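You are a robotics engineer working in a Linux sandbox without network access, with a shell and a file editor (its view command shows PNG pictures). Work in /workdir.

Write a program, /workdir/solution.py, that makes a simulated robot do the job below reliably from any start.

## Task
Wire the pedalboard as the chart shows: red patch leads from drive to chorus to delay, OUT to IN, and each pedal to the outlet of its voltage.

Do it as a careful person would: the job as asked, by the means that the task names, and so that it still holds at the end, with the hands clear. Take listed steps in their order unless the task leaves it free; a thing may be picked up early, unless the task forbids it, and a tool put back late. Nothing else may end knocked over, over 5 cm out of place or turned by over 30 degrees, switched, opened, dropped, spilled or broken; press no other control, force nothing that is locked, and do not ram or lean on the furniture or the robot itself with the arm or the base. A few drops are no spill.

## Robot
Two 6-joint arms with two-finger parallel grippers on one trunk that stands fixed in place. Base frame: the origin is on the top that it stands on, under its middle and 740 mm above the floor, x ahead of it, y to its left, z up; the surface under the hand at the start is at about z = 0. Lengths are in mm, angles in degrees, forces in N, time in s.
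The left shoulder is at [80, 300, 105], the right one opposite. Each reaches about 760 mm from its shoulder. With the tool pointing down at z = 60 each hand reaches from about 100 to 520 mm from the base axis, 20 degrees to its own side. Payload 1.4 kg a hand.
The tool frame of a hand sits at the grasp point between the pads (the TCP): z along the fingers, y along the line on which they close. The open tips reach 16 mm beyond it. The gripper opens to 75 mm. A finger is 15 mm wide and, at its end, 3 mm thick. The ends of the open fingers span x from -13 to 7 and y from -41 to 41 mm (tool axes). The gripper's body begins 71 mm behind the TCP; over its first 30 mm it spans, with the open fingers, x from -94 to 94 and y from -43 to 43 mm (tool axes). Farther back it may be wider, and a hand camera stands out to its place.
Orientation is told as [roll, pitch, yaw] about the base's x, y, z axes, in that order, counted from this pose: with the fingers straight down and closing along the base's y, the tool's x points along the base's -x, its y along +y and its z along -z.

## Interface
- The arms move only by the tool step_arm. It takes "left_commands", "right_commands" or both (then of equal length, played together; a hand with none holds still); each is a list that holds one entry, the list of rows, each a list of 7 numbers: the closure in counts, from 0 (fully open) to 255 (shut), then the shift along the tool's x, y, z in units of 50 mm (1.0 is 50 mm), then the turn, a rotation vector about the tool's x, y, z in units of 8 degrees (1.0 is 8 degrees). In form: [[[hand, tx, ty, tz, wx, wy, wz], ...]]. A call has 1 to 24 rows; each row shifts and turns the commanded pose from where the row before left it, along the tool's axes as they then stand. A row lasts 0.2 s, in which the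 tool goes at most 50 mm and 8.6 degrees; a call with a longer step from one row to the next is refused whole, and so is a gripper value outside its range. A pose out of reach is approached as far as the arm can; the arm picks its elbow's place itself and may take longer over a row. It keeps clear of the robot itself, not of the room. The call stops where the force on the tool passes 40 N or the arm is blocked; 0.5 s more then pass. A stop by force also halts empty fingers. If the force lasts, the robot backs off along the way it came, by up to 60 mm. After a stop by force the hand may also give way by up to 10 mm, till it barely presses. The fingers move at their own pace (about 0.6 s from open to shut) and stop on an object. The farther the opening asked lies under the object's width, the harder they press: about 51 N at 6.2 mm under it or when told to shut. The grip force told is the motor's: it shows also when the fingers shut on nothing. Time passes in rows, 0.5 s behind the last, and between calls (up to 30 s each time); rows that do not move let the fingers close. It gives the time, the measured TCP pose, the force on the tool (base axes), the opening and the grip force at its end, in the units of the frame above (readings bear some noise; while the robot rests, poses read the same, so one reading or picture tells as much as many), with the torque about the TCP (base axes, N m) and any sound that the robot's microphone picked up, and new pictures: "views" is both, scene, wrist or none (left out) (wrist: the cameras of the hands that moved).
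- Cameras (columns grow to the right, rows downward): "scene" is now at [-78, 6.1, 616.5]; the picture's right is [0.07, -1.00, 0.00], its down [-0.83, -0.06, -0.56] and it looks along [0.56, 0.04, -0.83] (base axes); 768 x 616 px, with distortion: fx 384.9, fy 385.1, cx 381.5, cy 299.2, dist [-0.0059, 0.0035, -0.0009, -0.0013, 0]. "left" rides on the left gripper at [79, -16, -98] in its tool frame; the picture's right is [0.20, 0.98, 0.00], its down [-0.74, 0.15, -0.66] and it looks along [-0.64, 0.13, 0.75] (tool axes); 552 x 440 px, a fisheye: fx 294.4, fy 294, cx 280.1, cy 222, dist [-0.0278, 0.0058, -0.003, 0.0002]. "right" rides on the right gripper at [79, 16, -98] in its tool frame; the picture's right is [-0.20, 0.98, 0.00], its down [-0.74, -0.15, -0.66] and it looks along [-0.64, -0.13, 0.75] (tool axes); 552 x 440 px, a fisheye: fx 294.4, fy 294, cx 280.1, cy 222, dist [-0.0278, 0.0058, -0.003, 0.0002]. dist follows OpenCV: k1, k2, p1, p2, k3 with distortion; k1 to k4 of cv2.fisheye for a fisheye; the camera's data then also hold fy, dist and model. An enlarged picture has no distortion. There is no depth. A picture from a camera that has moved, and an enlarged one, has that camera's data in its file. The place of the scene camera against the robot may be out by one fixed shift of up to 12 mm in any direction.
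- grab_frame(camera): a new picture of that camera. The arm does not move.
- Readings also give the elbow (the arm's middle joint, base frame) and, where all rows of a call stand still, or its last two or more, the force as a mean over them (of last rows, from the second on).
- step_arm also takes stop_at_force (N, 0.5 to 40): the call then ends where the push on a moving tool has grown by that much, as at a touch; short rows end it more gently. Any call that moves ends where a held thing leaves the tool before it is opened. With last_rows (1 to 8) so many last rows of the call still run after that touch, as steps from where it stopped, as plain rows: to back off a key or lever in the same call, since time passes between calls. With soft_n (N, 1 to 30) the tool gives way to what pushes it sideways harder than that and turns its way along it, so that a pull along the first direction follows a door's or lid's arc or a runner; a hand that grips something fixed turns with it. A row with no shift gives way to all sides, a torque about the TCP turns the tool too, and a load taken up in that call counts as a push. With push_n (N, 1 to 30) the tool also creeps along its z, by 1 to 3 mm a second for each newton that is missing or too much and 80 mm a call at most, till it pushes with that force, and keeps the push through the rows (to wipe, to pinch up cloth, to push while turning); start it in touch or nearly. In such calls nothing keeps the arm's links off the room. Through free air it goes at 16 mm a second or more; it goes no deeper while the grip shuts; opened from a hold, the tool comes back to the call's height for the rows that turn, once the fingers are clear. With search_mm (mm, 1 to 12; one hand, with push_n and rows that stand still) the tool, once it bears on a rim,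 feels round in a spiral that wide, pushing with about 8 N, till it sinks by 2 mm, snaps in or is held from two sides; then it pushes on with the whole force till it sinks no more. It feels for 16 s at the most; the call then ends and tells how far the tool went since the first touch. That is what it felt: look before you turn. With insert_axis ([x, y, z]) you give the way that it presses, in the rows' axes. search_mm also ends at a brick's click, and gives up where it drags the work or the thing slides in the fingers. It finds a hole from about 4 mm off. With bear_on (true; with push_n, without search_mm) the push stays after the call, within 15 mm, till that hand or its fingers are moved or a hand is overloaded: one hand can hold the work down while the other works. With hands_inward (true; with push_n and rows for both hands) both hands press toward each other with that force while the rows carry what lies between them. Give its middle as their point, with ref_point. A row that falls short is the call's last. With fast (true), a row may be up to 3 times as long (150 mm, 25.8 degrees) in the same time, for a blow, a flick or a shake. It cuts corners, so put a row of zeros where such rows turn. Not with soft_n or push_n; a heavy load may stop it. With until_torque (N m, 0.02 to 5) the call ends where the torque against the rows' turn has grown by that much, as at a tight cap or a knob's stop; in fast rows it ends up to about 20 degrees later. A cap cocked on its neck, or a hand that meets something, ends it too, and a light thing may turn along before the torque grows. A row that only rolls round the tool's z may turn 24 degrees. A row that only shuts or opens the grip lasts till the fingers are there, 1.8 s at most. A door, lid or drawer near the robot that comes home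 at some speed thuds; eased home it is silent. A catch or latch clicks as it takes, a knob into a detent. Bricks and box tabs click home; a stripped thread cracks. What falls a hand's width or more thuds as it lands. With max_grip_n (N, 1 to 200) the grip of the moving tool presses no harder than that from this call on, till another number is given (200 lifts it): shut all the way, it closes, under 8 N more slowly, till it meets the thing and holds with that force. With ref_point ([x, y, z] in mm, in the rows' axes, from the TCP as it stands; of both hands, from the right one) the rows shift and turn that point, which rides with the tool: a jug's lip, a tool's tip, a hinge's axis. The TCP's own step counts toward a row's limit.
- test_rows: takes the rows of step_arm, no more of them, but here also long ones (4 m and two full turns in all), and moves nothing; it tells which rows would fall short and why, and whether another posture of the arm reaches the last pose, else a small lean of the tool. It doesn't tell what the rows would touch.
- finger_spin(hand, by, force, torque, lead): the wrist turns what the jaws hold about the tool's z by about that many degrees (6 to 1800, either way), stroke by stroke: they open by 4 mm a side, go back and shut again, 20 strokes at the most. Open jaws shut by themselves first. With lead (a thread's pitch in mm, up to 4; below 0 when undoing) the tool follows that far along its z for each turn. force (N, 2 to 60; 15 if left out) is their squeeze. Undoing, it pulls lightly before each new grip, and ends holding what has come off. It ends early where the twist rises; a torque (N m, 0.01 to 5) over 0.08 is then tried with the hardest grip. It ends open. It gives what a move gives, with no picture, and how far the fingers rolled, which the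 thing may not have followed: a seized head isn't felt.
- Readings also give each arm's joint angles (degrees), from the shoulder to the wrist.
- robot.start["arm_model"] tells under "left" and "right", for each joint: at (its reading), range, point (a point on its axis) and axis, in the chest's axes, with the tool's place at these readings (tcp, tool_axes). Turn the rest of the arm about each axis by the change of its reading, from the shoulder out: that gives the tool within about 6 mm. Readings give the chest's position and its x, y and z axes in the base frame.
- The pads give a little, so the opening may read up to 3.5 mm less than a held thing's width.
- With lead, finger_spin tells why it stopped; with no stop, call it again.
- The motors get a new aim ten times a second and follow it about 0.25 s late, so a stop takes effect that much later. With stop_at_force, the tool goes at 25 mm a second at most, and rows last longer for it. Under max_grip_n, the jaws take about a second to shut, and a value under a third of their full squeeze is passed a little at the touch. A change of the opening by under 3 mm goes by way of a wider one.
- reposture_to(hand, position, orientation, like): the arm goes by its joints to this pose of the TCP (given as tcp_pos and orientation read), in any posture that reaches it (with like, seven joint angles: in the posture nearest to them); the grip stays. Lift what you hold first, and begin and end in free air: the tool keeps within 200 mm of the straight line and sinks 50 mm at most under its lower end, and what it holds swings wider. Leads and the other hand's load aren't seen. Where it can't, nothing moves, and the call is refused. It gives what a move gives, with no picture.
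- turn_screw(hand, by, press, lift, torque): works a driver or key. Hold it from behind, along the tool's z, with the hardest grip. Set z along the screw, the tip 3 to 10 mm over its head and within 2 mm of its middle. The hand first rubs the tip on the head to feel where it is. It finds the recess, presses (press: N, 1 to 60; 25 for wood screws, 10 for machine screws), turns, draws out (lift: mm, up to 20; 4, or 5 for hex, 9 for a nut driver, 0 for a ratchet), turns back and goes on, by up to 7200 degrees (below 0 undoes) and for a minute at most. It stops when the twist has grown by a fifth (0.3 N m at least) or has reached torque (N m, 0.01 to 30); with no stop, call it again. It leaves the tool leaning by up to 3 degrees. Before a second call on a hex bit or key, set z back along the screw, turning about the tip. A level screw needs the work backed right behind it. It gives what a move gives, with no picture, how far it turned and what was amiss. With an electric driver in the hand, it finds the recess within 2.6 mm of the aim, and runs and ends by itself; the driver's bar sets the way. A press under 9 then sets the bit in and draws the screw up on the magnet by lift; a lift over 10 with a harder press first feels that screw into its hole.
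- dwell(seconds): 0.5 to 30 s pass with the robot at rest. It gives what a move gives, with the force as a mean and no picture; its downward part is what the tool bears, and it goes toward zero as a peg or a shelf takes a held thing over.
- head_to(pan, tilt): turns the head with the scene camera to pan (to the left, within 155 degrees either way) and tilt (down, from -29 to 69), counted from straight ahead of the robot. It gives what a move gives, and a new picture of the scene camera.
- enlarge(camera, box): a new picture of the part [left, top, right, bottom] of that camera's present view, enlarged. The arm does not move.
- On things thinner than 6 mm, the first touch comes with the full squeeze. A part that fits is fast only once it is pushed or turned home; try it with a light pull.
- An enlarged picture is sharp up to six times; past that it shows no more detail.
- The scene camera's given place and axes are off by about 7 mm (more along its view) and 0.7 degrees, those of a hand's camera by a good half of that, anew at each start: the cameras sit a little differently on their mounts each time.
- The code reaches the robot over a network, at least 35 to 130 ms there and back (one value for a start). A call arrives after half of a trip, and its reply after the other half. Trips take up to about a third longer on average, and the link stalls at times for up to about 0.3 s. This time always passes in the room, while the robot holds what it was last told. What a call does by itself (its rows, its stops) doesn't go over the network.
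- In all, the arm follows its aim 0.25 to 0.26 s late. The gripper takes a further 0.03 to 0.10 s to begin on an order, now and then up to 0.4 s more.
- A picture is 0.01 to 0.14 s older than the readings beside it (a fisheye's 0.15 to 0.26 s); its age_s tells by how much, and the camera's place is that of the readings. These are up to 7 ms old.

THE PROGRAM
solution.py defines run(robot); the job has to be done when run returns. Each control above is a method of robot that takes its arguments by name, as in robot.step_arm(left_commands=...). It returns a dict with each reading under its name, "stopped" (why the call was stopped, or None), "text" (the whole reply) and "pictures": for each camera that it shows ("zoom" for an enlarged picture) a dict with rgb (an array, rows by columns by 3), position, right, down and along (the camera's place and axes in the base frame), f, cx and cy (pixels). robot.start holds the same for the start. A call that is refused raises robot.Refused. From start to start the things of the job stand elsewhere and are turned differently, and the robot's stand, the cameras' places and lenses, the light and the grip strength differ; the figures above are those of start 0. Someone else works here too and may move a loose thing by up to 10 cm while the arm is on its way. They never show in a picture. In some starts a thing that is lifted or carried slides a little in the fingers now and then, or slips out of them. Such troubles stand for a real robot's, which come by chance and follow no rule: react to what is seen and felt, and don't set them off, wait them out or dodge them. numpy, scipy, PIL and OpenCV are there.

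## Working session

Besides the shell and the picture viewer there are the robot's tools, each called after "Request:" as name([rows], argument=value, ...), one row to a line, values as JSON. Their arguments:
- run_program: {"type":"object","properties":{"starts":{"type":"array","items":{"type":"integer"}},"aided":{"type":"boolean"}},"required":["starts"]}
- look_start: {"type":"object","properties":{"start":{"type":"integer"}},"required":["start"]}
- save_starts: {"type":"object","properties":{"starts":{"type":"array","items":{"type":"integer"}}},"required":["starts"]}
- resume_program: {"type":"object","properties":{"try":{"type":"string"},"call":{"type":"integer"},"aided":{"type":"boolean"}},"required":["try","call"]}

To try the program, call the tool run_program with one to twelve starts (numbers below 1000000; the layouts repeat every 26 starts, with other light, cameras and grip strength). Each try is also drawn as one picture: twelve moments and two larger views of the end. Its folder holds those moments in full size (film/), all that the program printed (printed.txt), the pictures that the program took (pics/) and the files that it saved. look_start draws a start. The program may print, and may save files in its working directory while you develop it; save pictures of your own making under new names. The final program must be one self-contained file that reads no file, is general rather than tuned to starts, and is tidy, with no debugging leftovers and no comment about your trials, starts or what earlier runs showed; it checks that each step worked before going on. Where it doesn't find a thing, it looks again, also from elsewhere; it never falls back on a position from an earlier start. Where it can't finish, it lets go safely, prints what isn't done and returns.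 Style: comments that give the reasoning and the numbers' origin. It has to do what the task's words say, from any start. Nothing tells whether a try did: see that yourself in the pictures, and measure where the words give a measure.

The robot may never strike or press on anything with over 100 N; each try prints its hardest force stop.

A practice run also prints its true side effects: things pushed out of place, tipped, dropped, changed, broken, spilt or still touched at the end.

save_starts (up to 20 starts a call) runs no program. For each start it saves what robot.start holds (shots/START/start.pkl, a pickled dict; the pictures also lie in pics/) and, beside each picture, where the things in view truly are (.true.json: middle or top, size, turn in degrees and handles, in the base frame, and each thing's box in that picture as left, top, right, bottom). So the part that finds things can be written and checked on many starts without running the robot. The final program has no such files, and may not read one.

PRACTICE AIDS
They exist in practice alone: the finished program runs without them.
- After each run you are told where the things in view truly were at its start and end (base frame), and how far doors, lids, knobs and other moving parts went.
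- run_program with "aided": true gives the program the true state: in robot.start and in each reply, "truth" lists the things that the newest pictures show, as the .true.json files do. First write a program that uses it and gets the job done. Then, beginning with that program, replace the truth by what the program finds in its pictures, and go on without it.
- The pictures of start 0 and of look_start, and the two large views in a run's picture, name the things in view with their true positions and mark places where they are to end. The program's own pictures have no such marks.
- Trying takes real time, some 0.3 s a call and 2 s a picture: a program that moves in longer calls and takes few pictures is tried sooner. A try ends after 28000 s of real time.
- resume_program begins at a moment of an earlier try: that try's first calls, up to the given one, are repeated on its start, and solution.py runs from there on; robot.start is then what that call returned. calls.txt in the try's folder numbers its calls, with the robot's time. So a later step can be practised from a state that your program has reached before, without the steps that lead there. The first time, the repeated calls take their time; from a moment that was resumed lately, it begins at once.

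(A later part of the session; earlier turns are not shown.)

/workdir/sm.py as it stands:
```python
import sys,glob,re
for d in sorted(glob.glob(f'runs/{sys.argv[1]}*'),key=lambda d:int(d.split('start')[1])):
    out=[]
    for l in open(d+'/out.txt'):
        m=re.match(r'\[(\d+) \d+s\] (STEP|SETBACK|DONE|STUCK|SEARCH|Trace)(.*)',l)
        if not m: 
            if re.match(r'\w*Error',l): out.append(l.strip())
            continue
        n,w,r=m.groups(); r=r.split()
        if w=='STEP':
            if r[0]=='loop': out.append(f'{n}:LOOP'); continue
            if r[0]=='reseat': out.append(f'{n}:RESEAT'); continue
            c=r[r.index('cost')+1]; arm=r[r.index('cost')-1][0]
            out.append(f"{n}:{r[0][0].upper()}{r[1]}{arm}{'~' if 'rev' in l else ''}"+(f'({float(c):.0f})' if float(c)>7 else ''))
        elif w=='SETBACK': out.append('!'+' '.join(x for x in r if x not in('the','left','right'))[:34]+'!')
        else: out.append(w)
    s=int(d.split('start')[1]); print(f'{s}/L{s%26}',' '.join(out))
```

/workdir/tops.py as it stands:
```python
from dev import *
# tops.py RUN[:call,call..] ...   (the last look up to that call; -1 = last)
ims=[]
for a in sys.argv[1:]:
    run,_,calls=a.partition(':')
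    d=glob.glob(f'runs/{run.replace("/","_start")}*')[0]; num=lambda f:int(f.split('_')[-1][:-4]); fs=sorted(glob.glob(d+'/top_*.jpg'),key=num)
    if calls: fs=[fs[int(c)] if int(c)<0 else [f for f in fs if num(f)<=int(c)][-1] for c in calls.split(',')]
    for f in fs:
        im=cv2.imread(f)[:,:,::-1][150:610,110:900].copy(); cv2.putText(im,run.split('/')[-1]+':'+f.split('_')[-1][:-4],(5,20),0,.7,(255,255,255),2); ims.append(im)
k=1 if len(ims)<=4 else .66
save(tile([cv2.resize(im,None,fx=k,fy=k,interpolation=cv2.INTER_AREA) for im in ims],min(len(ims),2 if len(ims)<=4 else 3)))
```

Request:
run_program(starts=[215,217,220,221,222,224,225,226,229,231,232,233])

```text
start 215: the program ran to its end; ended at 773 s after 734 calls; force stops 0; side effects: none; picture: runs/034_start215/film.png
truly, at the start (base frame, mm): red patch lead middle [214.0, 290.0, 3.0]; patch plug middle [233.0, 187.0, 7.0], turned -34.0 degrees; patch plug middle [193.0, 188.0, 7.0], turned -32.0 degrees; red patch lead middle [280.0, 283.0, 3.0]; patch plug middle [342.0, 199.0, 7.0], turned -101.0 degrees; patch plug middle [306.0, 182.0, 7.0], turned -17.0 degrees; black power lead middle [255.0, -43.0, 3.0]; black power plug middle [183.0, 90.0, 5.0], turned -161.0 degrees; black power plug middle [221.0, 103.0, 5.0], turned -160.0 degrees; black power lead middle [236.0, -97.0, 3.0]; black power plug middle [300.0, 39.0, 6.0], turned -85.0 degrees; black power plug middle [333.0, 17.0, 6.0], turned -24.0 degrees; black power lead middle [450.0, -171.0, 2.0]; black power plug middle [603.0, -163.0, 6.0], turned -106.0 degrees; black power plug middle [588.0, -199.0, 6.0], turned -106.0 degrees; pedalboard middle [471.0, 103.0, 40.0], turned -90.0 degrees
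truly, at the end (base frame, mm): red patch lead middle [293.0, 111.0, 28.0]; patch plug middle [394.0, 141.0, 40.0], turned -89.0 degrees; patch plug middle [394.0, 83.0, 40.0], turned 82.0 degrees; red patch lead middle [293.0, 229.0, 27.0]; patch plug middle [394.0, 259.0, 40.0], turned -89.0 degrees; patch plug middle [394.0, 201.0, 40.0], turned -61.0 degrees; black power lead middle [269.0, 78.0, 24.0]; black power plug middle [388.0, 171.0, 40.0], turned -90.0 degrees; black power plug middle [388.0, -39.0, 40.0], turned 84.0 degrees; black power lead middle [294.0, 93.0, 28.0]; black power plug middle [388.0, -111.0, 40.0], turned 82.0 degrees; black power plug middle [388.0, 289.0, 40.0], turned -88.0 degrees; black power lead middle [251.0, -20.0, 25.0]; black power plug middle [388.0, 53.0, 40.0], turned 77.0 degrees; black power plug middle [388.0, -75.0, 40.0], turned -101.0 degrees; pedalboard middle [471.0, 103.0, 40.0], turned -90.0 degrees

start 217: the program ran to its end; ended at 1242 s after 1276 calls; force stops 0; side effects: none; picture: runs/034_start217/film.png
truly, at the start (base frame, mm): red patch lead middle [228.0, 280.0, 3.0]; patch plug middle [234.0, 176.0, 7.0], turned -54.0 degrees; patch plug middle [195.0, 181.0, 7.0], turned -61.0 degrees; red patch lead middle [284.0, 278.0, 3.0]; patch plug middle [312.0, 177.0, 7.0], turned -41.0 degrees; patch plug middle [272.0, 174.0, 7.0], turned -49.0 degrees; black power lead middle [230.0, -136.0, 3.0]; black power plug middle [176.0, 5.0, 5.0], turned -165.0 degrees; black power plug middle [215.0, 14.0, 5.0], turned -168.0 degrees; black power lead middle [338.0, -94.0, 31.0]; black power plug middle [264.0, 21.0, 5.0], turned 32.0 degrees; black power plug middle [298.0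, 41.0, 6.0], turned 39.0 degrees; black power lead middle [186.0, -164.0, 3.0]; black power plug middle [324.0, -218.0, 6.0], turned -126.0 degrees; black power plug middle [307.0, -256.0, 6.0], turned -170.0 degrees; pedalboard middle [415.0, 71.0, 40.0], turned -90.0 degrees
truly, at the end (base frame, mm): red patch lead middle [236.0, 79.0, 27.0]; patch plug middle [338.0, 109.0, 40.0], turned -87.0 degrees; patch plug middle [338.0, 51.0, 40.0], turned -81.0 degrees; red patch lead middle [236.0, 197.0, 28.0]; patch plug middle [338.0, 227.0, 40.0], turned -89.0 degrees; patch plug middle [338.0, 169.0, 40.0], turned -76.0 degrees; black power lead middle [250.0, 40.0, 35.0]; black power plug middle [331.0, 256.0, 40.0], turned 98.0 degrees; black power plug middle [331.0, -143.0, 40.0], turned 83.0 degrees; black power lead middle [227.0, 29.0, 23.0]; black power plug middle [330.0, -71.0, 40.0], turned -89.0 degrees; black power plug middle [331.0, 139.0, 40.0], turned 90.0 degrees; black power lead middle [220.0, -93.0, 39.0]; black power plug middle [331.0, 20.0, 40.0], turned -88.0 degrees; black power plug middle [332.0, -107.0, 40.0], turned -90.0 degrees; pedalboard middle [415.0, 71.0, 40.0], turned -90.0 degrees

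start 220: the program ran to its end; ended at 781 s after 723 calls; force stops 0; side effects: none; picture: runs/034_start220/film.png
truly, at the start (base frame, mm): red patch lead middle [224.0, 301.0, 7.0]; patch plug middle [243.0, 200.0, 7.0], turned 14.0 degrees; patch plug middle [204.0, 207.0, 9.0], turned 10.0 degrees; red patch lead middle [310.0, 304.0, 3.0]; patch plug middle [361.0, 210.0, 7.0], turned -123.0 degrees; patch plug middle [323.0, 204.0, 7.0], turned 13.0 degrees; black power lead middle [306.0, -164.0, 3.0]; black power plug middle [231.0, -34.0, 6.0], turned -8.0 degrees; black power plug middle [274.0, -16.0, 6.0], turned -113.0 degrees; black power lead middle [272.0, -52.0, 3.0]; black power plug middle [268.0, 102.0, 5.0], turned -3.0 degrees; black power plug middle [309.0, 89.0, 5.0], turned -4.0 degrees; black power lead middle [375.0, -375.0, 2.0]; black power plug middle [489.0, -277.0, 6.0], turned -50.0 degrees; black power plug middle [511.0, -310.0, 6.0], turned -47.0 degrees; pedalboard middle [471.0, 53.0, 40.0], turned -90.0 degrees
truly, at the end (base frame, mm): red patch lead middle [298.0, 61.0, 30.0]; patch plug middle [394.0, 91.0, 40.0], turned 92.0 degrees; patch plug middle [393.0, 33.0, 40.0], turned 93.0 degrees; red patch lead middle [293.0, 179.0, 27.0]; patch plug middle [394.0, 209.0, 40.0], turned -88.0 degrees; patch plug middle [394.0, 151.0, 40.0], turned 85.0 degrees; black power lead middle [266.0, 21.0, 21.0]; black power plug middle [388.0, -89.0, 40.0], turned -83.0 degrees; black power plug middle [388.0, 121.0, 41.0], turned -97.0 degrees; black power lead middle [320.0, 39.0, 33.0]; black power plug middle [388.0, -161.0, 40.0], turned -98.0 degrees; black power plug middle [388.0, 239.0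, 40.0], turned -126.0 degrees; black power lead middle [252.0, -66.0, 26.0]; black power plug middle [388.0, 3.0, 41.0], turned -68.0 degrees; black power plug middle [388.0, -125.0, 40.0], turned -100.0 degrees; pedalboard middle [471.0, 53.0, 40.0], turned -90.0 degrees

start 221: the program ran to its end; ended at 700 s after 695 calls; force stops 0; side effects: none; picture: runs/034_start221/film.png
truly, at the start (base frame, mm): red patch lead middle [235.0, 212.0, 3.0]; patch plug middle [219.0, 109.0, 7.0], turned -66.0 degrees; patch plug middle [181.0, 122.0, 7.0], turned -74.0 degrees; red patch lead middle [342.0, 304.0, 3.0]; patch plug middle [340.0, 199.0, 7.0], turned -58.0 degrees; patch plug middle [301.0, 208.0, 7.0], turned -66.0 degrees; black power lead middle [274.0, -37.0, 2.0]; black power plug middle [271.0, 119.0, 6.0], turned 11.0 degrees; black power plug middle [309.0, 105.0, 6.0], turned 8.0 degrees; black power lead middle [291.0, -223.0, 3.0]; black power plug middle [276.0, -73.0, 6.0], turned -6.0 degrees; black power plug middle [317.0, -75.0, 5.0], turned 175.0 degrees; black power lead middle [350.0, -270.0, 4.0]; black power plug middle [498.0, -244.0, 6.0], turned -71.0 degrees; black power plug middle [501.0, -284.0, 6.0], turned 91.0 degrees; pedalboard middle [463.0, 43.0, 40.0], turned -91.0 degrees
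truly, at the end (base frame, mm): red patch lead middle [285.0, 56.0, 28.0]; patch plug middle [387.0, 83.0, 40.0], turned -90.0 degrees; patch plug middle [385.0, 25.0, 40.0], turned 79.0 degrees; red patch lead middle [288.0, 174.0, 26.0]; patch plug middle [390.0, 201.0, 40.0], turned -91.0 degrees; patch plug middle [388.0, 143.0, 40.0], turned 81.0 degrees; black power lead middle [285.0, 36.0, 29.0]; black power plug middle [374.0, -169.0, 40.0], turned -88.0 degrees; black power plug middle [385.0, 231.0, 40.0], turned -91.0 degrees; black power lead middle [257.0, 10.0, 24.0]; black power plug middle [381.0, 113.0, 40.0], turned 91.0 degrees; black power plug middle [376.0, -97.0, 40.0], turned -81.0 degrees; black power lead middle [241.0, -70.0, 24.0]; black power plug middle [375.0, -133.0, 40.0], turned 76.0 degrees; black power plug middle [378.0, -5.0, 40.0], turned 100.0 degrees; pedalboard middle [463.0, 43.0, 40.0], turned -91.0 degrees

start 222: the program ran to its end; ended at 716 s after 714 calls; force stops 0; side effects: none; picture: runs/034_start222/film.png
truly, at the start (base frame, mm): red patch lead middle [193.0, 155.0, 3.0]; patch plug middle [180.0, 51.0, 7.0], turned -64.0 degrees; patch plug middle [142.0, 64.0, 7.0], turned -72.0 degrees; red patch lead middle [270.0, 250.0, 3.0]; patch plug middle [332.0, 166.0, 7.0], turned -20.0 degrees; patch plug middle [296.0, 149.0, 7.0], turned -28.0 degrees; black power lead middle [209.0, -235.0, 2.0]; black power plug middle [214.0, -85.0, 6.0], turned -2.0 degrees; black power plug middle [253.0, -91.0, 6.0], turned 1.0 degrees; black power lead middle [342.0, -106.0, 2.0]; black power plug middle [283.0, 32.0, 6.0], turned 23.0 degrees; black power plug middle [321.0, 43.0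, 6.0], turned 26.0 degrees; black power lead middle [258.0, -377.0, 2.0]; black power plug middle [407.0, -351.0, 6.0], turned -82.0 degrees; black power plug middle [407.0, -392.0, 6.0], turned -79.0 degrees; pedalboard middle [462.0, 10.0, 40.0], turned -90.0 degrees
truly, at the end (base frame, mm): red patch lead middle [284.0, 17.0, 28.0]; patch plug middle [386.0, 49.0, 40.0], turned -89.0 degrees; patch plug middle [385.0, -9.0, 40.0], turned -87.0 degrees; red patch lead middle [285.0, 137.0, 25.0]; patch plug middle [386.0, 167.0, 40.0], turned -89.0 degrees; patch plug middle [386.0, 109.0, 40.0], turned -68.0 degrees; black power lead middle [255.0, -30.0, 24.0]; black power plug middle [379.0, 79.0, 40.0], turned 85.0 degrees; black power plug middle [378.0, -131.0, 40.0], turned 56.0 degrees; black power lead middle [276.0, 1.0, 24.0]; black power plug middle [380.0, 196.0, 40.0], turned -92.0 degrees; black power plug middle [378.0, -203.0, 40.0], turned -85.0 degrees; black power lead middle [243.0, -110.0, 24.0]; black power plug middle [379.0, -40.0, 40.0], turned 97.0 degrees; black power plug middle [378.0, -167.0, 40.0], turned -93.0 degrees; steel rule middle [170.0, 590.0, 201.0], turned 8.0 degrees

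start 224: the program ran to its end; ended at 695 s after 667 calls; force stops 0; side effects: none; picture: runs/034_start224/film.png
truly, at the start (base frame, mm): red patch lead middle [158.0, 188.0, 3.0]; patch plug middle [234.0, 115.0, 7.0], turned -11.0 degrees; patch plug middle [201.0, 93.0, 7.0], turned -19.0 degrees; red patch lead middle [347.0, 284.0, 3.0]; patch plug middle [351.0, 179.0, 7.0], turned -55.0 degrees; patch plug middle [311.0, 186.0, 7.0], turned -63.0 degrees; black power lead middle [268.0, -129.0, 3.0]; black power plug middle [220.0, 13.0, 5.0], turned -167.0 degrees; black power plug middle [258.0, 22.0, 5.0], turned -168.0 degrees; black power lead middle [374.0, -96.0, 2.0]; black power plug middle [312.0, 41.0, 6.0], turned 24.0 degrees; black power plug middle [351.0, 53.0, 6.0], turned 27.0 degrees; black power lead middle [307.0, -259.0, 3.0]; black power plug middle [439.0, -329.0, 6.0], turned 52.0 degrees; black power plug middle [417.0, -363.0, 6.0], turned -48.0 degrees; pedalboard middle [462.0, -11.0, 40.0], turned -89.0 degrees
truly, at the end (base frame, mm): red patch lead middle [284.0, -7.0, 25.0]; patch plug middle [385.0, 25.0, 40.0], turned -87.0 degrees; patch plug middle [386.0, -32.0, 40.0], turned -83.0 degrees; red patch lead middle [281.0, 112.0, 28.0]; patch plug middle [382.0, 143.0, 40.0], turned -88.0 degrees; patch plug middle [383.0, 86.0, 40.0], turned -14.0 degrees; black power lead middle [255.0, -54.0, 19.0]; black power plug middle [382.0, -155.0, 40.0], turned 81.0 degrees; black power plug middle [378.0, 55.0, 40.0], turned -86.0 degrees; black power lead middle [295.0, -15.0, 28.0]; black power plug middle [384.0, -226.0, 40.0], turned -67.0 degrees; black power plug middle [375.0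, 173.0, 40.0], turned 90.0 degrees; black power lead middle [246.0, -134.0, 25.0]; black power plug middle [380.0, -62.0, 40.0], turned -95.0 degrees; black power plug middle [383.0, -191.0, 40.0], turned -76.0 degrees; pedalboard middle [462.0, -11.0, 40.0], turned -89.0 degrees

start 225: the program ran to its end; ended at 834 s after 771 calls; force stops 0; side effects: none; picture: runs/034_start225/film.png
truly, at the start (base frame, mm): red patch lead middle [184.0, 296.0, 3.0]; patch plug middle [209.0, 194.0, 7.0], turned -9.0 degrees; patch plug middle [169.0, 194.0, 7.0], turned -7.0 degrees; red patch lead middle [249.0, 280.0, 3.0]; patch plug middle [296.0, 187.0, 7.0], turned -153.0 degrees; patch plug middle [258.0, 175.0, 7.0], turned -148.0 degrees; black power lead middle [245.0, -117.0, 3.0]; black power plug middle [163.0, 11.0, 6.0], turned 24.0 degrees; black power plug middle [201.0, 26.0, 6.0], turned 14.0 degrees; black power lead middle [228.0, -69.0, 3.0]; black power plug middle [239.0, 78.0, 5.0], turned -13.0 degrees; black power plug middle [279.0, 75.0, 5.0], turned -9.0 degrees; black power lead middle [366.0, -268.0, 2.0]; black power plug middle [516.0, -256.0, 6.0], turned -83.0 degrees; black power plug middle [514.0, -296.0, 6.0], turned -75.0 degrees; pedalboard middle [409.0, 50.0, 40.0], turned -89.0 degrees
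truly, at the end (base frame, mm): red patch lead middle [231.0, 57.0, 24.0]; patch plug middle [331.0, 87.0, 40.0], turned -85.0 degrees; patch plug middle [332.0, 29.0, 40.0], turned 85.0 degrees; red patch lead middle [228.0, 174.0, 27.0]; patch plug middle [329.0, 205.0, 40.0], turned -87.0 degrees; patch plug middle [330.0, 147.0, 40.0], turned 84.0 degrees; black power lead middle [251.0, 31.0, 30.0]; black power plug middle [322.0, 234.0, 40.0], turned -86.0 degrees; black power plug middle [330.0, -165.0, 40.0], turned -86.0 degrees; black power lead middle [213.0, -2.0, 18.0]; black power plug middle [328.0, -93.0, 40.0], turned -86.0 degrees; black power plug middle [323.0, 115.0, 40.0], turned 95.0 degrees; black power lead middle [210.0, -106.0, 21.0]; black power plug middle [327.0, -2.0, 40.0], turned 93.0 degrees; black power plug middle [329.0, -129.0, 40.0], turned -92.0 degrees; pedalboard middle [409.0, 50.0, 40.0], turned -89.0 degrees

start 226: the program ran to its end; ended at 963 s after 894 calls; force stops 0; side effects: none; picture: runs/034_start226/film.png
truly, at the start (base frame, mm): red patch lead middle [160.0, 320.0, 3.0]; patch plug middle [226.0, 239.0, 7.0], turned -18.0 degrees; patch plug middle [191.0, 220.0, 7.0], turned -25.0 degrees; red patch lead middle [357.0, 312.0, 3.0]; patch plug middle [333.0, 211.0, 7.0], turned -143.0 degrees; patch plug middle [296.0, 227.0, 7.0], turned -52.0 degrees; black power lead middle [269.0, -1.0, 3.0]; black power plug middle [183.0, 122.0, 5.0], turned -152.0 degrees; black power plug middle [218.0, 141.0, 5.0], turned -151.0 degrees; black power lead middle [279.0, -95.0, 3.0]; black power plug middle [288.0, 54.0, 6.0], turned -111.0 degrees; black power plug middle [326.0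, 48.0, 6.0], turned -180.0 degrees; black power lead middle [428.0, -154.0, 2.0]; black power plug middle [574.0, -189.0, 6.0], turned -105.0 degrees; black power plug middle [561.0, -226.0, 6.0], turned 58.0 degrees; pedalboard middle [466.0, 127.0, 40.0], turned -91.0 degrees
truly, at the end (base frame, mm): red patch lead middle [288.0, 142.0, 24.0]; patch plug middle [390.0, 167.0, 40.0], turned -90.0 degrees; patch plug middle [389.0, 109.0, 40.0], turned 83.0 degrees; red patch lead middle [290.0, 256.0, 26.0]; patch plug middle [392.0, 285.0, 40.0], turned -89.0 degrees; patch plug middle [391.0, 227.0, 40.0], turned 81.0 degrees; black power lead middle [266.0, 98.0, 22.0]; black power plug middle [384.0, 196.0, 40.0], turned -91.0 degrees; black power plug middle [380.0, -13.0, 40.0], turned 82.0 degrees; black power lead middle [246.0, 3.0, 17.0]; black power plug middle [382.0, 79.0, 41.0], turned 70.0 degrees; black power plug middle [379.0, -49.0, 40.0], turned 85.0 degrees; black power lead middle [307.0, 115.0, 31.0]; black power plug middle [386.0, 314.0, 40.0], turned -91.0 degrees; black power plug middle [379.0, -85.0, 40.0], turned -89.0 degrees; pedalboard middle [466.0, 127.0, 40.0], turned -91.0 degrees

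start 229: the program ran to its end; ended at 778 s after 749 calls; force stops 0; side effects: none; picture: runs/034_start229/film.png
truly, at the start (base frame, mm): red patch lead middle [157.0, 244.0, 3.0]; patch plug middle [235.0, 174.0, 7.0], turned -9.0 degrees; patch plug middle [203.0, 150.0, 7.0], turned -16.0 degrees; red patch lead middle [311.0, 268.0, 3.0]; patch plug middle [354.0, 173.0, 7.0], turned -33.0 degrees; patch plug middle [315.0, 164.0, 7.0], turned -41.0 degrees; black power lead middle [200.0, -131.0, 2.0]; black power plug middle [208.0, 19.0, 6.0], turned -3.0 degrees; black power plug middle [248.0, 11.0, 6.0], turned 0.0 degrees; black power lead middle [337.0, -171.0, 2.0]; black power plug middle [319.0, -21.0, 6.0], turned 7.0 degrees; black power plug middle [359.0, -22.0, 6.0], turned 10.0 degrees; black power lead middle [378.0, -464.0, 2.0]; black power plug middle [483.0, -356.0, 6.0], turned -44.0 degrees; black power plug middle [508.0, -387.0, 6.0], turned -41.0 degrees; pedalboard middle [466.0, -7.0, 40.0], turned -89.0 degrees
truly, at the end (base frame, mm): red patch lead middle [288.0, -1.0, 26.0]; patch plug middle [388.0, 30.0, 40.0], turned -88.0 degrees; patch plug middle [389.0, -28.0, 40.0], turned -47.0 degrees; red patch lead middle [286.0, 117.0, 26.0]; patch plug middle [387.0, 148.0, 40.0], turned -87.0 degrees; patch plug middle [387.0, 90.0, 40.0], turned 74.0 degrees; black power lead middle [326.0, -4.0, 35.0]; black power plug middle [385.0, -221.0, 40.0], turned -98.0 degrees; black power plug middle [380.0, 178.0, 40.0], turned -89.0 degrees; black power lead middle [259.0, -48.0, 19.0]; black power plug middle [385.0, -150.0, 40.0], turned -83.0 degrees; black power plug middle [382.0, 60.0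, 40.0], turned -86.0 degrees; black power lead middle [249.0, -130.0, 25.0]; black power plug middle [384.0, -58.0, 40.0], turned 91.0 degrees; black power plug middle [385.0, -186.0, 40.0], turned -104.0 degrees; pedalboard middle [466.0, -7.0, 40.0], turned -89.0 degrees

start 231: the program ran to its end; ended at 759 s after 697 calls; force stops 0; side effects: none; picture: runs/034_start231/film.png
truly, at the start (base frame, mm): red patch lead middle [166.0, 256.0, 3.0]; patch plug middle [229.0, 173.0, 7.0], turned -20.0 degrees; patch plug middle [193.0, 156.0, 7.0], turned -28.0 degrees; red patch lead middle [357.0, 245.0, 3.0]; patch plug middle [346.0, 141.0, 7.0], turned -139.0 degrees; patch plug middle [308.0, 153.0, 7.0], turned -44.0 degrees; black power lead middle [216.0, -148.0, 2.0]; black power plug middle [228.0, 2.0, 6.0], turned -2.0 degrees; black power plug middle [267.0, -6.0, 6.0], turned 6.0 degrees; black power lead middle [355.0, -146.0, 2.0]; black power plug middle [307.0, -3.0, 6.0], turned 22.0 degrees; black power plug middle [346.0, 5.0, 6.0], turned 26.0 degrees; black power lead middle [315.0, -270.0, 3.0]; black power plug middle [452.0, -210.0, 6.0], turned -96.0 degrees; black power plug middle [464.0, -249.0, 6.0], turned -39.0 degrees; pedalboard middle [457.0, 74.0, 40.0], turned -90.0 degrees
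truly, at the end (base frame, mm): red patch lead middle [279.0, 81.0, 25.0]; patch plug middle [380.0, 111.0, 40.0], turned -89.0 degrees; patch plug middle [381.0, 53.0, 40.0], turned 87.0 degrees; red patch lead middle [279.0, 199.0, 26.0]; patch plug middle [380.0, 229.0, 40.0], turned -88.0 degrees; patch plug middle [380.0, 171.0, 40.0], turned 84.0 degrees; black power lead middle [250.0, 33.0, 18.0]; black power plug middle [375.0, -69.0, 40.0], turned -80.0 degrees; black power plug middle [374.0, 141.0, 40.0], turned -90.0 degrees; black power lead middle [278.0, 61.0, 26.0]; black power plug middle [375.0, -140.0, 40.0], turned -87.0 degrees; black power plug middle [374.0, 259.0, 40.0], turned -87.0 degrees; black power lead middle [240.0, -55.0, 17.0]; black power plug middle [375.0, -105.0, 40.0], turned -92.0 degrees; black power plug middle [374.0, 23.0, 40.0], turned -104.0 degrees; pedalboard middle [458.0, 74.0, 40.0], turned -90.0 degrees

start 232: the program ran to its end; ended at 741 s after 667 calls; force stops 0; side effects: none; picture: runs/034_start232/film.png
truly, at the start (base frame, mm): red patch lead middle [261.0, 323.0, 3.0]; patch plug middle [254.0, 218.0, 7.0], turned -61.0 degrees; patch plug middle [215.0, 229.0, 7.0], turned -69.0 degrees; red patch lead middle [320.0, 280.0, 3.0]; patch plug middle [338.0, 177.0, 7.0], turned -47.0 degrees; patch plug middle [298.0, 178.0, 7.0], turned -55.0 degrees; black power lead middle [321.0, -52.0, 3.0]; black power plug middle [320.0, 100.0, 5.0], turned -10.0 degrees; black power plug middle [360.0, 92.0, 5.0], turned -10.0 degrees; black power lead middle [217.0, -120.0, 2.0]; black power plug middle [276.0, 18.0, 6.0], turned -21.0 degrees; black power plug middle [314.0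, -4.0, 6.0], turned -170.0 degrees; black power lead middle [423.0, -189.0, 14.0]; black power plug middle [562.0, -227.0, 5.0], turned -99.0 degrees; black power plug middle [550.0, -271.0, 5.0], turned -115.0 degrees; pedalboard middle [460.0, 60.0, 40.0], turned -89.0 degrees
truly, at the end (base frame, mm): red patch lead middle [281.0, 185.0, 26.0]; patch plug middle [381.0, 216.0, 40.0], turned -88.0 degrees; patch plug middle [382.0, 158.0, 40.0], turned 72.0 degrees; red patch lead middle [282.0, 69.0, 25.0]; patch plug middle [383.0, 98.0, 40.0], turned -88.0 degrees; patch plug middle [384.0, 40.0, 40.0], turned 69.0 degrees; black power lead middle [285.0, 49.0, 29.0]; black power plug middle [380.0, -154.0, 40.0], turned -84.0 degrees; black power plug middle [375.0, 245.0, 40.0], turned -88.0 degrees; black power lead middle [253.0, 19.0, 19.0]; black power plug middle [379.0, -82.0, 40.0], turned -81.0 degrees; black power plug middle [376.0, 127.0, 40.0], turned 75.0 degrees; black power lead middle [243.0, -62.0, 27.0]; black power plug middle [378.0, 10.0, 40.0], turned -72.0 degrees; black power plug middle [379.0, -118.0, 40.0], turned -79.0 degrees; pedalboard middle [460.0, 60.0, 40.0], turned -89.0 degrees

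start 233: the program ran to its end; ended at 744 s after 684 calls; force stops 0; side effects: none; picture: runs/034_start233/film.png
truly, at the start (base frame, mm): red patch lead middle [236.0, 230.0, 3.0]; patch plug middle [237.0, 126.0, 7.0], turned -56.0 degrees; patch plug middle [198.0, 133.0, 7.0], turned -64.0 degrees; red patch lead middle [298.0, 306.0, 3.0]; patch plug middle [347.0, 213.0, 7.0], turned -30.0 degrees; patch plug middle [308.0, 202.0, 7.0], turned -37.0 degrees; black power lead middle [288.0, -26.0, 2.0]; black power plug middle [289.0, 113.0, 6.0], turned 19.0 degrees; black power plug middle [328.0, 121.0, 6.0], turned 19.0 degrees; black power lead middle [339.0, -162.0, 2.0]; black power plug middle [321.0, -13.0, 6.0], turned 9.0 degrees; black power plug middle [361.0, -13.0, 6.0], turned 10.0 degrees; black power lead middle [252.0, -344.0, 2.0]; black power plug middle [400.0, -312.0, 6.0], turned -78.0 degrees; black power plug middle [403.0, -352.0, 6.0], turned -75.0 degrees; pedalboard middle [460.0, -6.0, 40.0], turned -90.0 degrees
truly, at the end (base frame, mm): red patch lead middle [283.0, 1.0, 24.0]; patch plug middle [383.0, 31.0, 40.0], turned -87.0 degrees; patch plug middle [384.0, -27.0, 40.0], turned 84.0 degrees; red patch lead middle [281.0, 118.0, 28.0]; patch plug middle [382.0, 149.0, 40.0], turned -88.0 degrees; patch plug middle [383.0, 91.0, 40.0], turned 85.0 degrees; black power lead middle [255.0, -49.0, 17.0]; black power plug middle [378.0, -149.0, 40.0], turned 69.0 degrees; black power plug middle [376.0, 61.0, 40.0], turned 88.0 degrees; black power lead middle [282.0, -22.0, 28.0]; black power plug middle [379.0, -221.0, 40.0], turned -52.0 degrees; black power plug middle [375.0, 178.0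, 40.0], turned -90.0 degrees; black power lead middle [243.0, -136.0, 17.0]; black power plug middle [379.0, -185.0, 40.0], turned -90.0 degrees; black power plug middle [378.0, -57.0, 40.0], turned -80.0 degrees; pedalboard middle [460.0, -6.0, 40.0], turned -90.0 degrees
```

```bash
cd /workdir && rm -rf src_old9 && cp -r src src_old9 && python sm.py 034 && grep -h "depth" runs/034_start217/out.txt | tail -10
```

```text
215/L7 53:H6r 129:H8r 190:P3l 248:P2l 301:T1l(10) 326:P1l(8) 376:P0l 417:P9l 471:C7r 517:P7l 566:H4r(10) !arm can't reach! 610:H4r(8) 674:P5r DONE
217/L9 44:H6r(9) 113:H5r 176:P2l 236:P3l 283:P1l(10) 340:P0l 378:C4r(8) 427:P4l 475:P7r 554:T8r(8) 588:T8r(11) 622:T8l(18) 652:T9l(24) 683:C9l(26) !hand holds 0.0 mm instead of 10.8! 719:C8r~(23) 758:C8l(12) 794:C8l(14) 830:C8l(15) 866:C8l(18) 902:C8l(20) 938:C8l(22) 974:C9r~(24) 1014:T9r(19) 1047:H8r(10) !power lead is caught! 1113:P8l(8) 1184:P9l !arm was held back! 1235:P9l DONE
220/L12 53:H4r 130:H8r 190:P3l(10) 254:P2l 299:P0l(14) 351:P1l 393:C9r(12) 439:P9l 487:C5r 534:P5l 594:H6r 662:P7r DONE
221/L13 52:H6r 120:H8r 181:P3l 250:P2r 307:P1l(14) 364:P0l 404:C9r 451:P9l 500:P7r 576:H4r 639:P5r DONE
222/L14 53:H8r 119:H6r 174:T3l 202:P3l(8) 273:P2r 325:P1l(12) 376:P0l 418:C7r 462:P7l 517:P9r 596:H4r 657:P5r DONE
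224/L16 53:H4r 117:H8r 175:P1l 227:P0r 275:P2l(19) 333:P3l 375:C9r(8) 423:P9l 477:P5r 548:H6r 611:P7r DONE
225/L17 53:H8r 127:H7r 189:P3l(11) 248:P2r 305:P1l(12) 355:P0l 393:C6r 438:P6l 494:P9r 576:H4r 639:P5r 697:LOOP 722:LOOP 747:LOOP DONE
226/L18 53:H6r 128:T9r(14) 164:T9r(16) 191:P0l 247:P1l 298:P3l 355:P2l 407:H4r 472:C5r 519:P5l 573:C7r 621:P7l 689:T9r(19) 725:T8r(21) !hand doesn't feel one power cable! 753:H8r 837:P9r DONE
229/L21 50:H4r 119:H6r !arm can't reach! !2 arm can't reach! 159:H6r(9) 216:P1l(13) 276:P0r 328:P3l(16) 382:P2l 428:T7r(13) 449:C7r 485:P7l 541:P5r 611:H8r 679:P9r DONE
231/L23 55:H8r 118:H6r 176:P1l 239:P0r 308:P3l 368:P2l 415:P7l 467:C9r 513:P9l 571:H4r 636:P5r DONE
232/L24 53:H6r 117:H8r 179:P1l(10) 240:P0l 286:P3l(12) 343:P2l 382:C9r 428:P9l 479:P7r 547:H5r 610:P4r DONE
233/L25 56:H4r 118:H9r 179:P3l(8) 246:P2r 297:P1l(20) 351:P0l 393:C8r 436:P8l 490:P5r 566:H6r 626:P7r DONE
[1273 1238s]    depth ('drive', 2) 0.35 [-0.  -1.1  1.   0.  -1.4 -0.7]
[1273 1238s]    depth ('drive', 1) 0.4 [-0.5 -0.5  0.   0.  -0.8  0.5]
[1274 1238s]    depth ('chorus', 0) 0.3 [-0.3 -0.3  0.2  0.  -0.3 -0. ]
[1274 1238s]    depth ('chorus', 2) 0.3 [-0.1 -1.1  1.7  0.  -2.  -0.7]
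[1274 1238s]    depth ('chorus', 1) 0.42 [-0.3 -0.2 -0.2  0.   0.1  0.7]
[1275 1238s]    depth ('delay', 0) 0.32 [-0.3  0.9  0.4  0.  -0.5  1. ]
[1275 1238s]    depth ('delay', 1) 0.42 [-0.3 -0.3 -0.   0.  -0.1  1. ]
[1276 1238s]    depth ('supply', 2) 0.46 [-0.6 -0.   0.3  0.  -0.4 -0.2]
[1276 1238s]    depth ('supply', 0) 0.44 [-0.8 -0.2  0.6  0.  -1.1 -1.5]
[1276 1238s]    depth ('supply', 1) 0.48 [ 0.  -0.1 -0.3  0.   0.6 -0.1]
```

```bash
cd /workdir && python tops.py 034/217:44,113,176,554,588,622,652,683,719,758,794,974,1014,1047,1113
```

```text
(no output)
```

View /workdir/v/a.png

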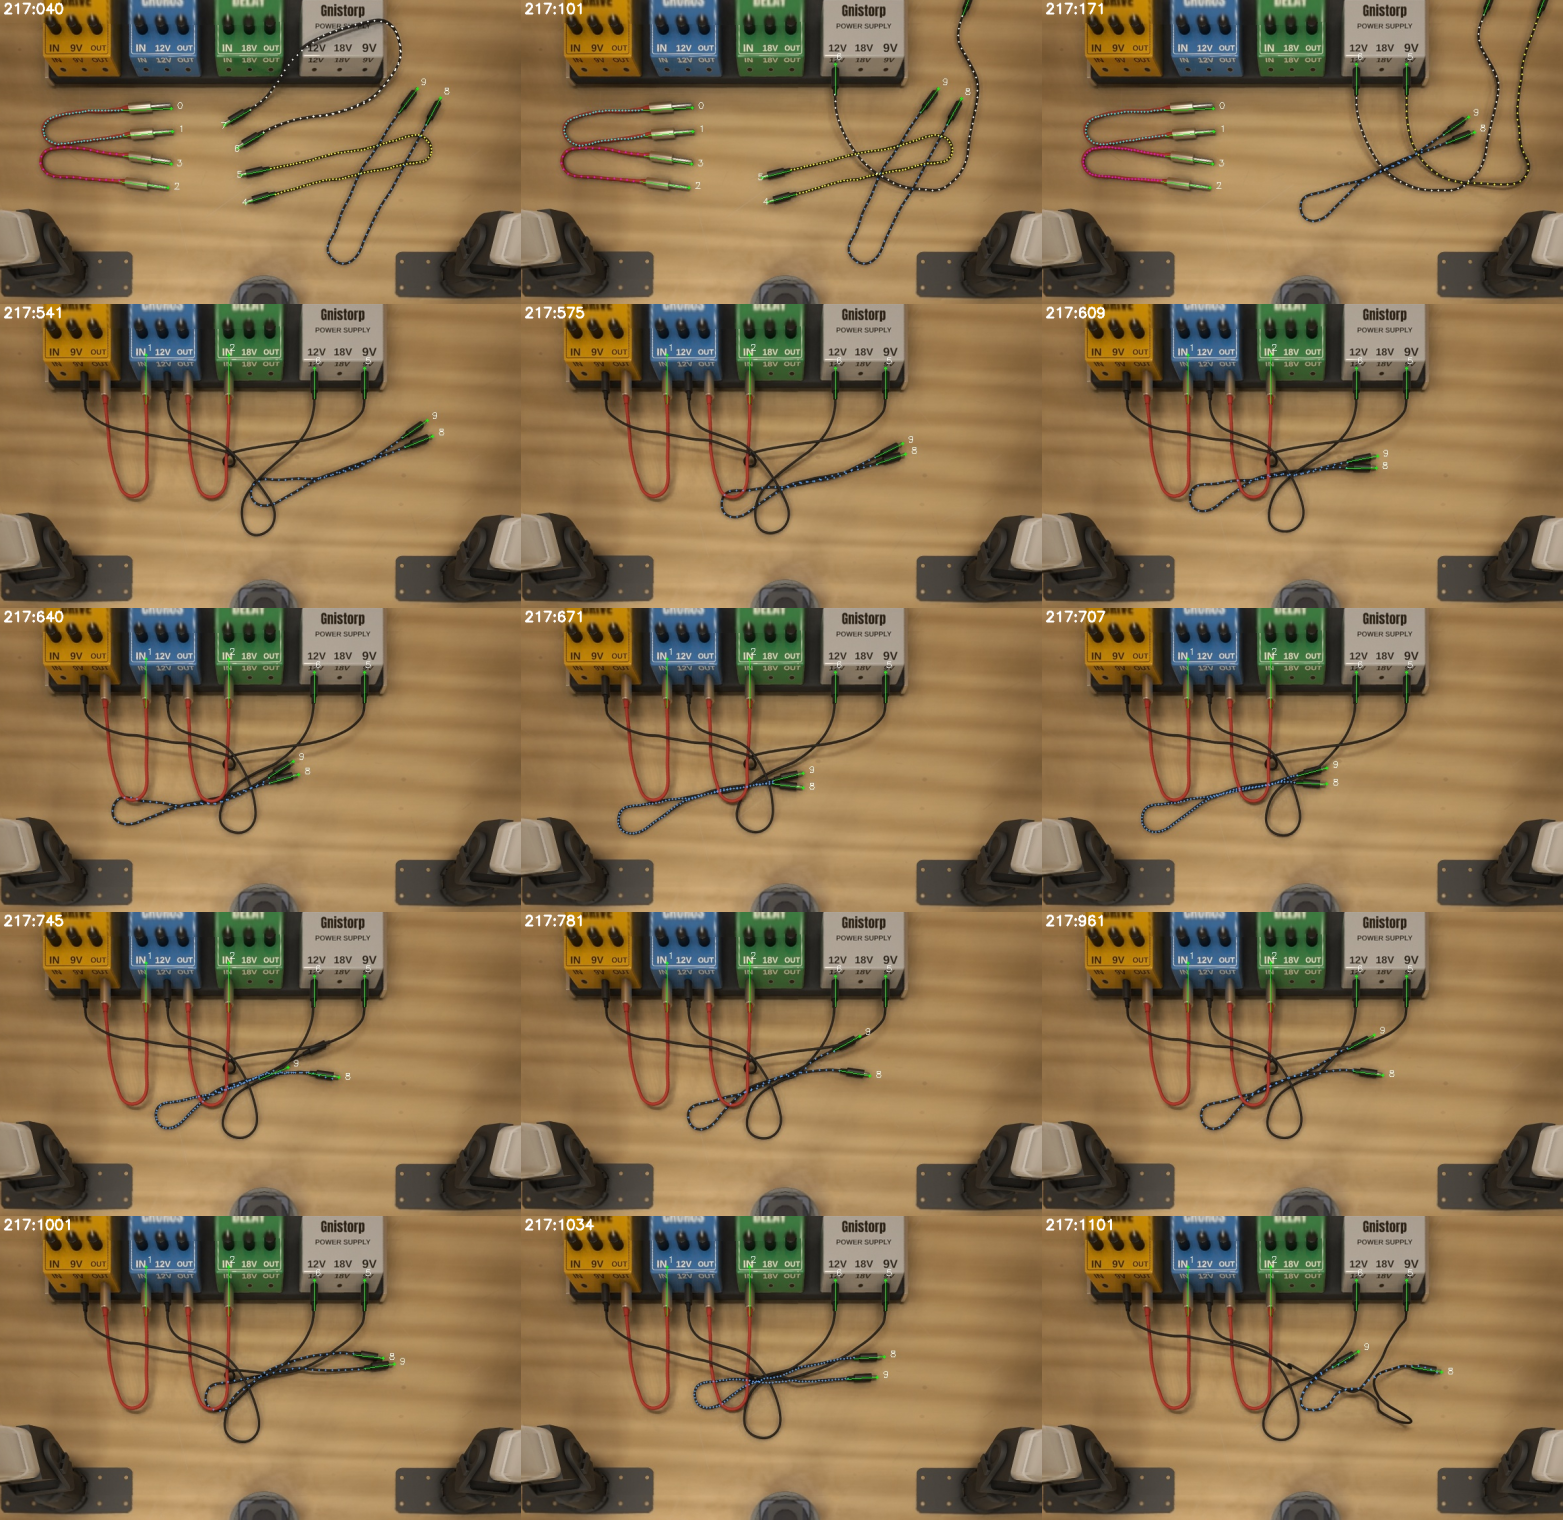

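```bash
cd /workdir && cat t54.py d3.py && grep -n "STEP\|SETBACK\|first" runs/034_start217/out.txt | cut -c1-200 | tail -26
```

```text
from d3 import *
import time
for a in sys.argv[1:]:
    r,calls=a.split(':')
    looks=[i for w,i,k in notes(r.replace('/','_start')) if w=='look']
    for c in calls.split(','):
        n=[i for i in looks if i<=int(c)][-1]
        b=bench_at(r,n); t=time.time()
        link=next(l for l in CHART if b.plugs_in(l)<2)
        print(r,n,desc(b,next_move(b,link)),round(time.time()-t,1),flush=True)
from d2 import *
class Fake:
    def __init__(s,start): s.start=start
    def test_rows(s,**k): return {'text':''}
_logs={}
def bench_at(run,n):
    "the bench at the look that ended with call n"
    run=run.replace('/','_start')
    if run not in _logs: _logs.clear(); _logs[run]=loadlog(run),notes(run)
    log,nts=_logs[run]; st=log[0][2]; st=dict(st,pictures={c:dict(p,rgb=cv2.imread(p['file'])[:,:,::-1]) for c,p in st['pictures'].items()})
    b=Bench(Fake(st)); k=[k for w,i,k in nts if w=='look' and i==n][0]
    zs=[pic(log,j) for j in [i for i in range(n+1) if log[i][0]=='enlarge' and log[i][1]['camera']=='scene' and log[i][1]['box'][2]-log[i][1]['box'][0]>200][-3:]]
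    w=[i for i in range(n+1) if log[i][0]=='head_to' or log[i][0]=='grab_frame' and log[i][1]['camera']=='scene'][-1]
    vs=zs+[pic(log,w)]
    for v in vs: v.pose=Pose(*k['scene'])
    b.scene=vs[-1]; b.views=vs; b.overhead=Overhead(vs); b.truth=log[w][2].get('truth')
    for arm in b.arms: arm.base=Pose(*k['base'])
    for e,s in zip(b.ends,k['sockets']): e.socket=s
    if 'mates' in k:
        for e,m,c,t,s in zip(b.ends,k['mates'],k['caught'],k['traced'],k['sure']): e.mate=b.ends[m]; e.caught=c; e.traced=t; e.sureness=s
        for e,(seen,cable,tried,home) in zip(b.ends,k['ends']):
            e.seen=seen and Lying(e.kind,*seen); e.places=[e.seen]*bool(seen); e.cable=cable; e.home=home; e.tried=[t if isinstance(t,str) else (t[0],getattr(b,t[1])) for t in tried]
    else:
        for kind in (PATCH,BARREL):
            es=[e for e in b.ends if e.kind is kind]
            if not all(e.socket for e in es): identify(b.overhead,es,{e:b.projected(e) for e in es if e.socket},b.beliefs[kind])
    for arm,err in zip(b.arms,k.get('errors',[])): arm.errors=err
    return b
def desc(b,m):
    if m is None: return None
    e=m.end
    return (m.what,b.ends.index(e),e.seen.middle.round().tolist(),round(e.seen.yaw),m.arm.side[0],round(float(m.cost),1),m.socket,m.spot and (m.spot.middle.round().tolist(),round(m.spot.yaw)),(m.tools[0](CORNER)[:2].round().tolist(),m.tools[-1](CORNER)[:2].round().tolist()) if m.what=='tow' else '')
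178:[378 410s] STEP carry 4 [ 127.3 -429.2] -20 right cost 8.2 None ([-85.0, -95.0], -40) ('pitch', 20, '')
189:[427 453s] STEP plug 4 [-73.4 -85.7] 25 left cost 0.2 ('drive', 1) None ('pitch', 20, '')
212:[475 499s] STEP plug 7 [ 128.5 -347.1] -21 right cost 0.8 ('chorus', 1) None ('pitch', 30, '')
241:[554 563s] STEP tow 8 [ -78.7 -304. ] -68 right cost 7.6 None ([-104.0, -228.0], -72) ([-105.0, -236.0], [-125.0, -159.0])
251:[588 594s] STEP tow 8 [-104.7 -230.3] -72 right cost 11.1 None ([-118.0, -153.0], -82) ([-124.0, -160.0], [-124.0, -80.0])
261:[622 625s] STEP tow 8 [-118.4 -153.3] -89 left cost 18.0 None ([-129.0, -103.0], -73) ([-121.0, -91.0], [-149.0, -43.0])
270:[652 651s] STEP tow 9 [-114.6  -95.2] -57 left cost 23.7 None ([-123.0, -73.0], -80) ([-138.0, -60.0], [-130.0, -31.0])
279:[683 679s] STEP carry 9 [-125.5  -74.8] -77 left cost 26.0 None ([-115.0, -155.0], -80) ('pitch', 20, '')
292:[700 712s] SETBACK the left hand holds 0.0 mm instead of 10.8
294:[719 720s] STEP carry 8 [-135.6  -77.6] -92 right cost 22.8 None ([-115.0, -155.0], -100) ('pitch', -20, 'rev')
305:[758 754s] STEP carry 8 [-117.4 -159.9] -98 left cost 12.2 None ([-115.0, -185.0], -100) ('pitch', 20, '')
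316:[794 788s] STEP carry 8 [-113.9 -175.5] -100 left cost 13.9 None ([-115.0, -170.0], -100) ('pitch', 20, '')
327:[830 820s] STEP carry 8 [-116.1 -160.1] -98 left cost 15.4 None ([-115.0, -170.0], -100) ('pitch', 20, '')
338:[866 852s] STEP carry 8 [-115.1 -162. ] -98 left cost 17.9 None ([-115.0, -170.0], -100) ('pitch', 20, '')
349:[902 884s] STEP carry 8 [-114.9 -157.3] -97 left cost 19.7 None ([-115.0, -170.0], -100) ('pitch', 20, '')
360:[938 916s] STEP carry 8 [-114.3 -160.1] -98 left cost 21.5 None ([-115.0, -170.0], -100) ('pitch', 20, '')
371:[974 948s] STEP carry 9 [ -67.3 -153.2] -61 right cost 23.5 None ([-100.0, -245.0], -60) ('pitch', -30, 'rev')
382:[1014 986s] STEP tow 9 [ -97.7 -243.8] -81 right cost 18.7 None ([-115.0, -170.0], -65) ([-103.0, -163.0], [-143.0, -94.0])
392:[1047 1016s] STEP hoist 8 [ -84.5 -196.8] -85 right cost 10.0 ('supply', 1) ([139.0, -399.0], -5) ('pitch', 20, '')
413:[1072 1054s]    first the power lead is caught
415:[1094 1078s] SETBACK the power lead is caught
417:[1113 1083s] STEP plug 8 [-102.7 -252.2] -99 left cost 7.5 ('supply', 1) None ('pitch', 20, '')
456:[1184 1152s] STEP plug 9 [ -86.  -129.9] -59 left cost 5.5 ('delay', 1) None ('pitch', 20, '')
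467:[1209 1184s]    first the left arm was held back
469:[1221 1195s] SETBACK the left arm was held back
471:[1235 1200s] STEP plug 9 [-57. -81.] -34 left cost 2.0 ('delay', 1) None ('pitch', 20, '')
```

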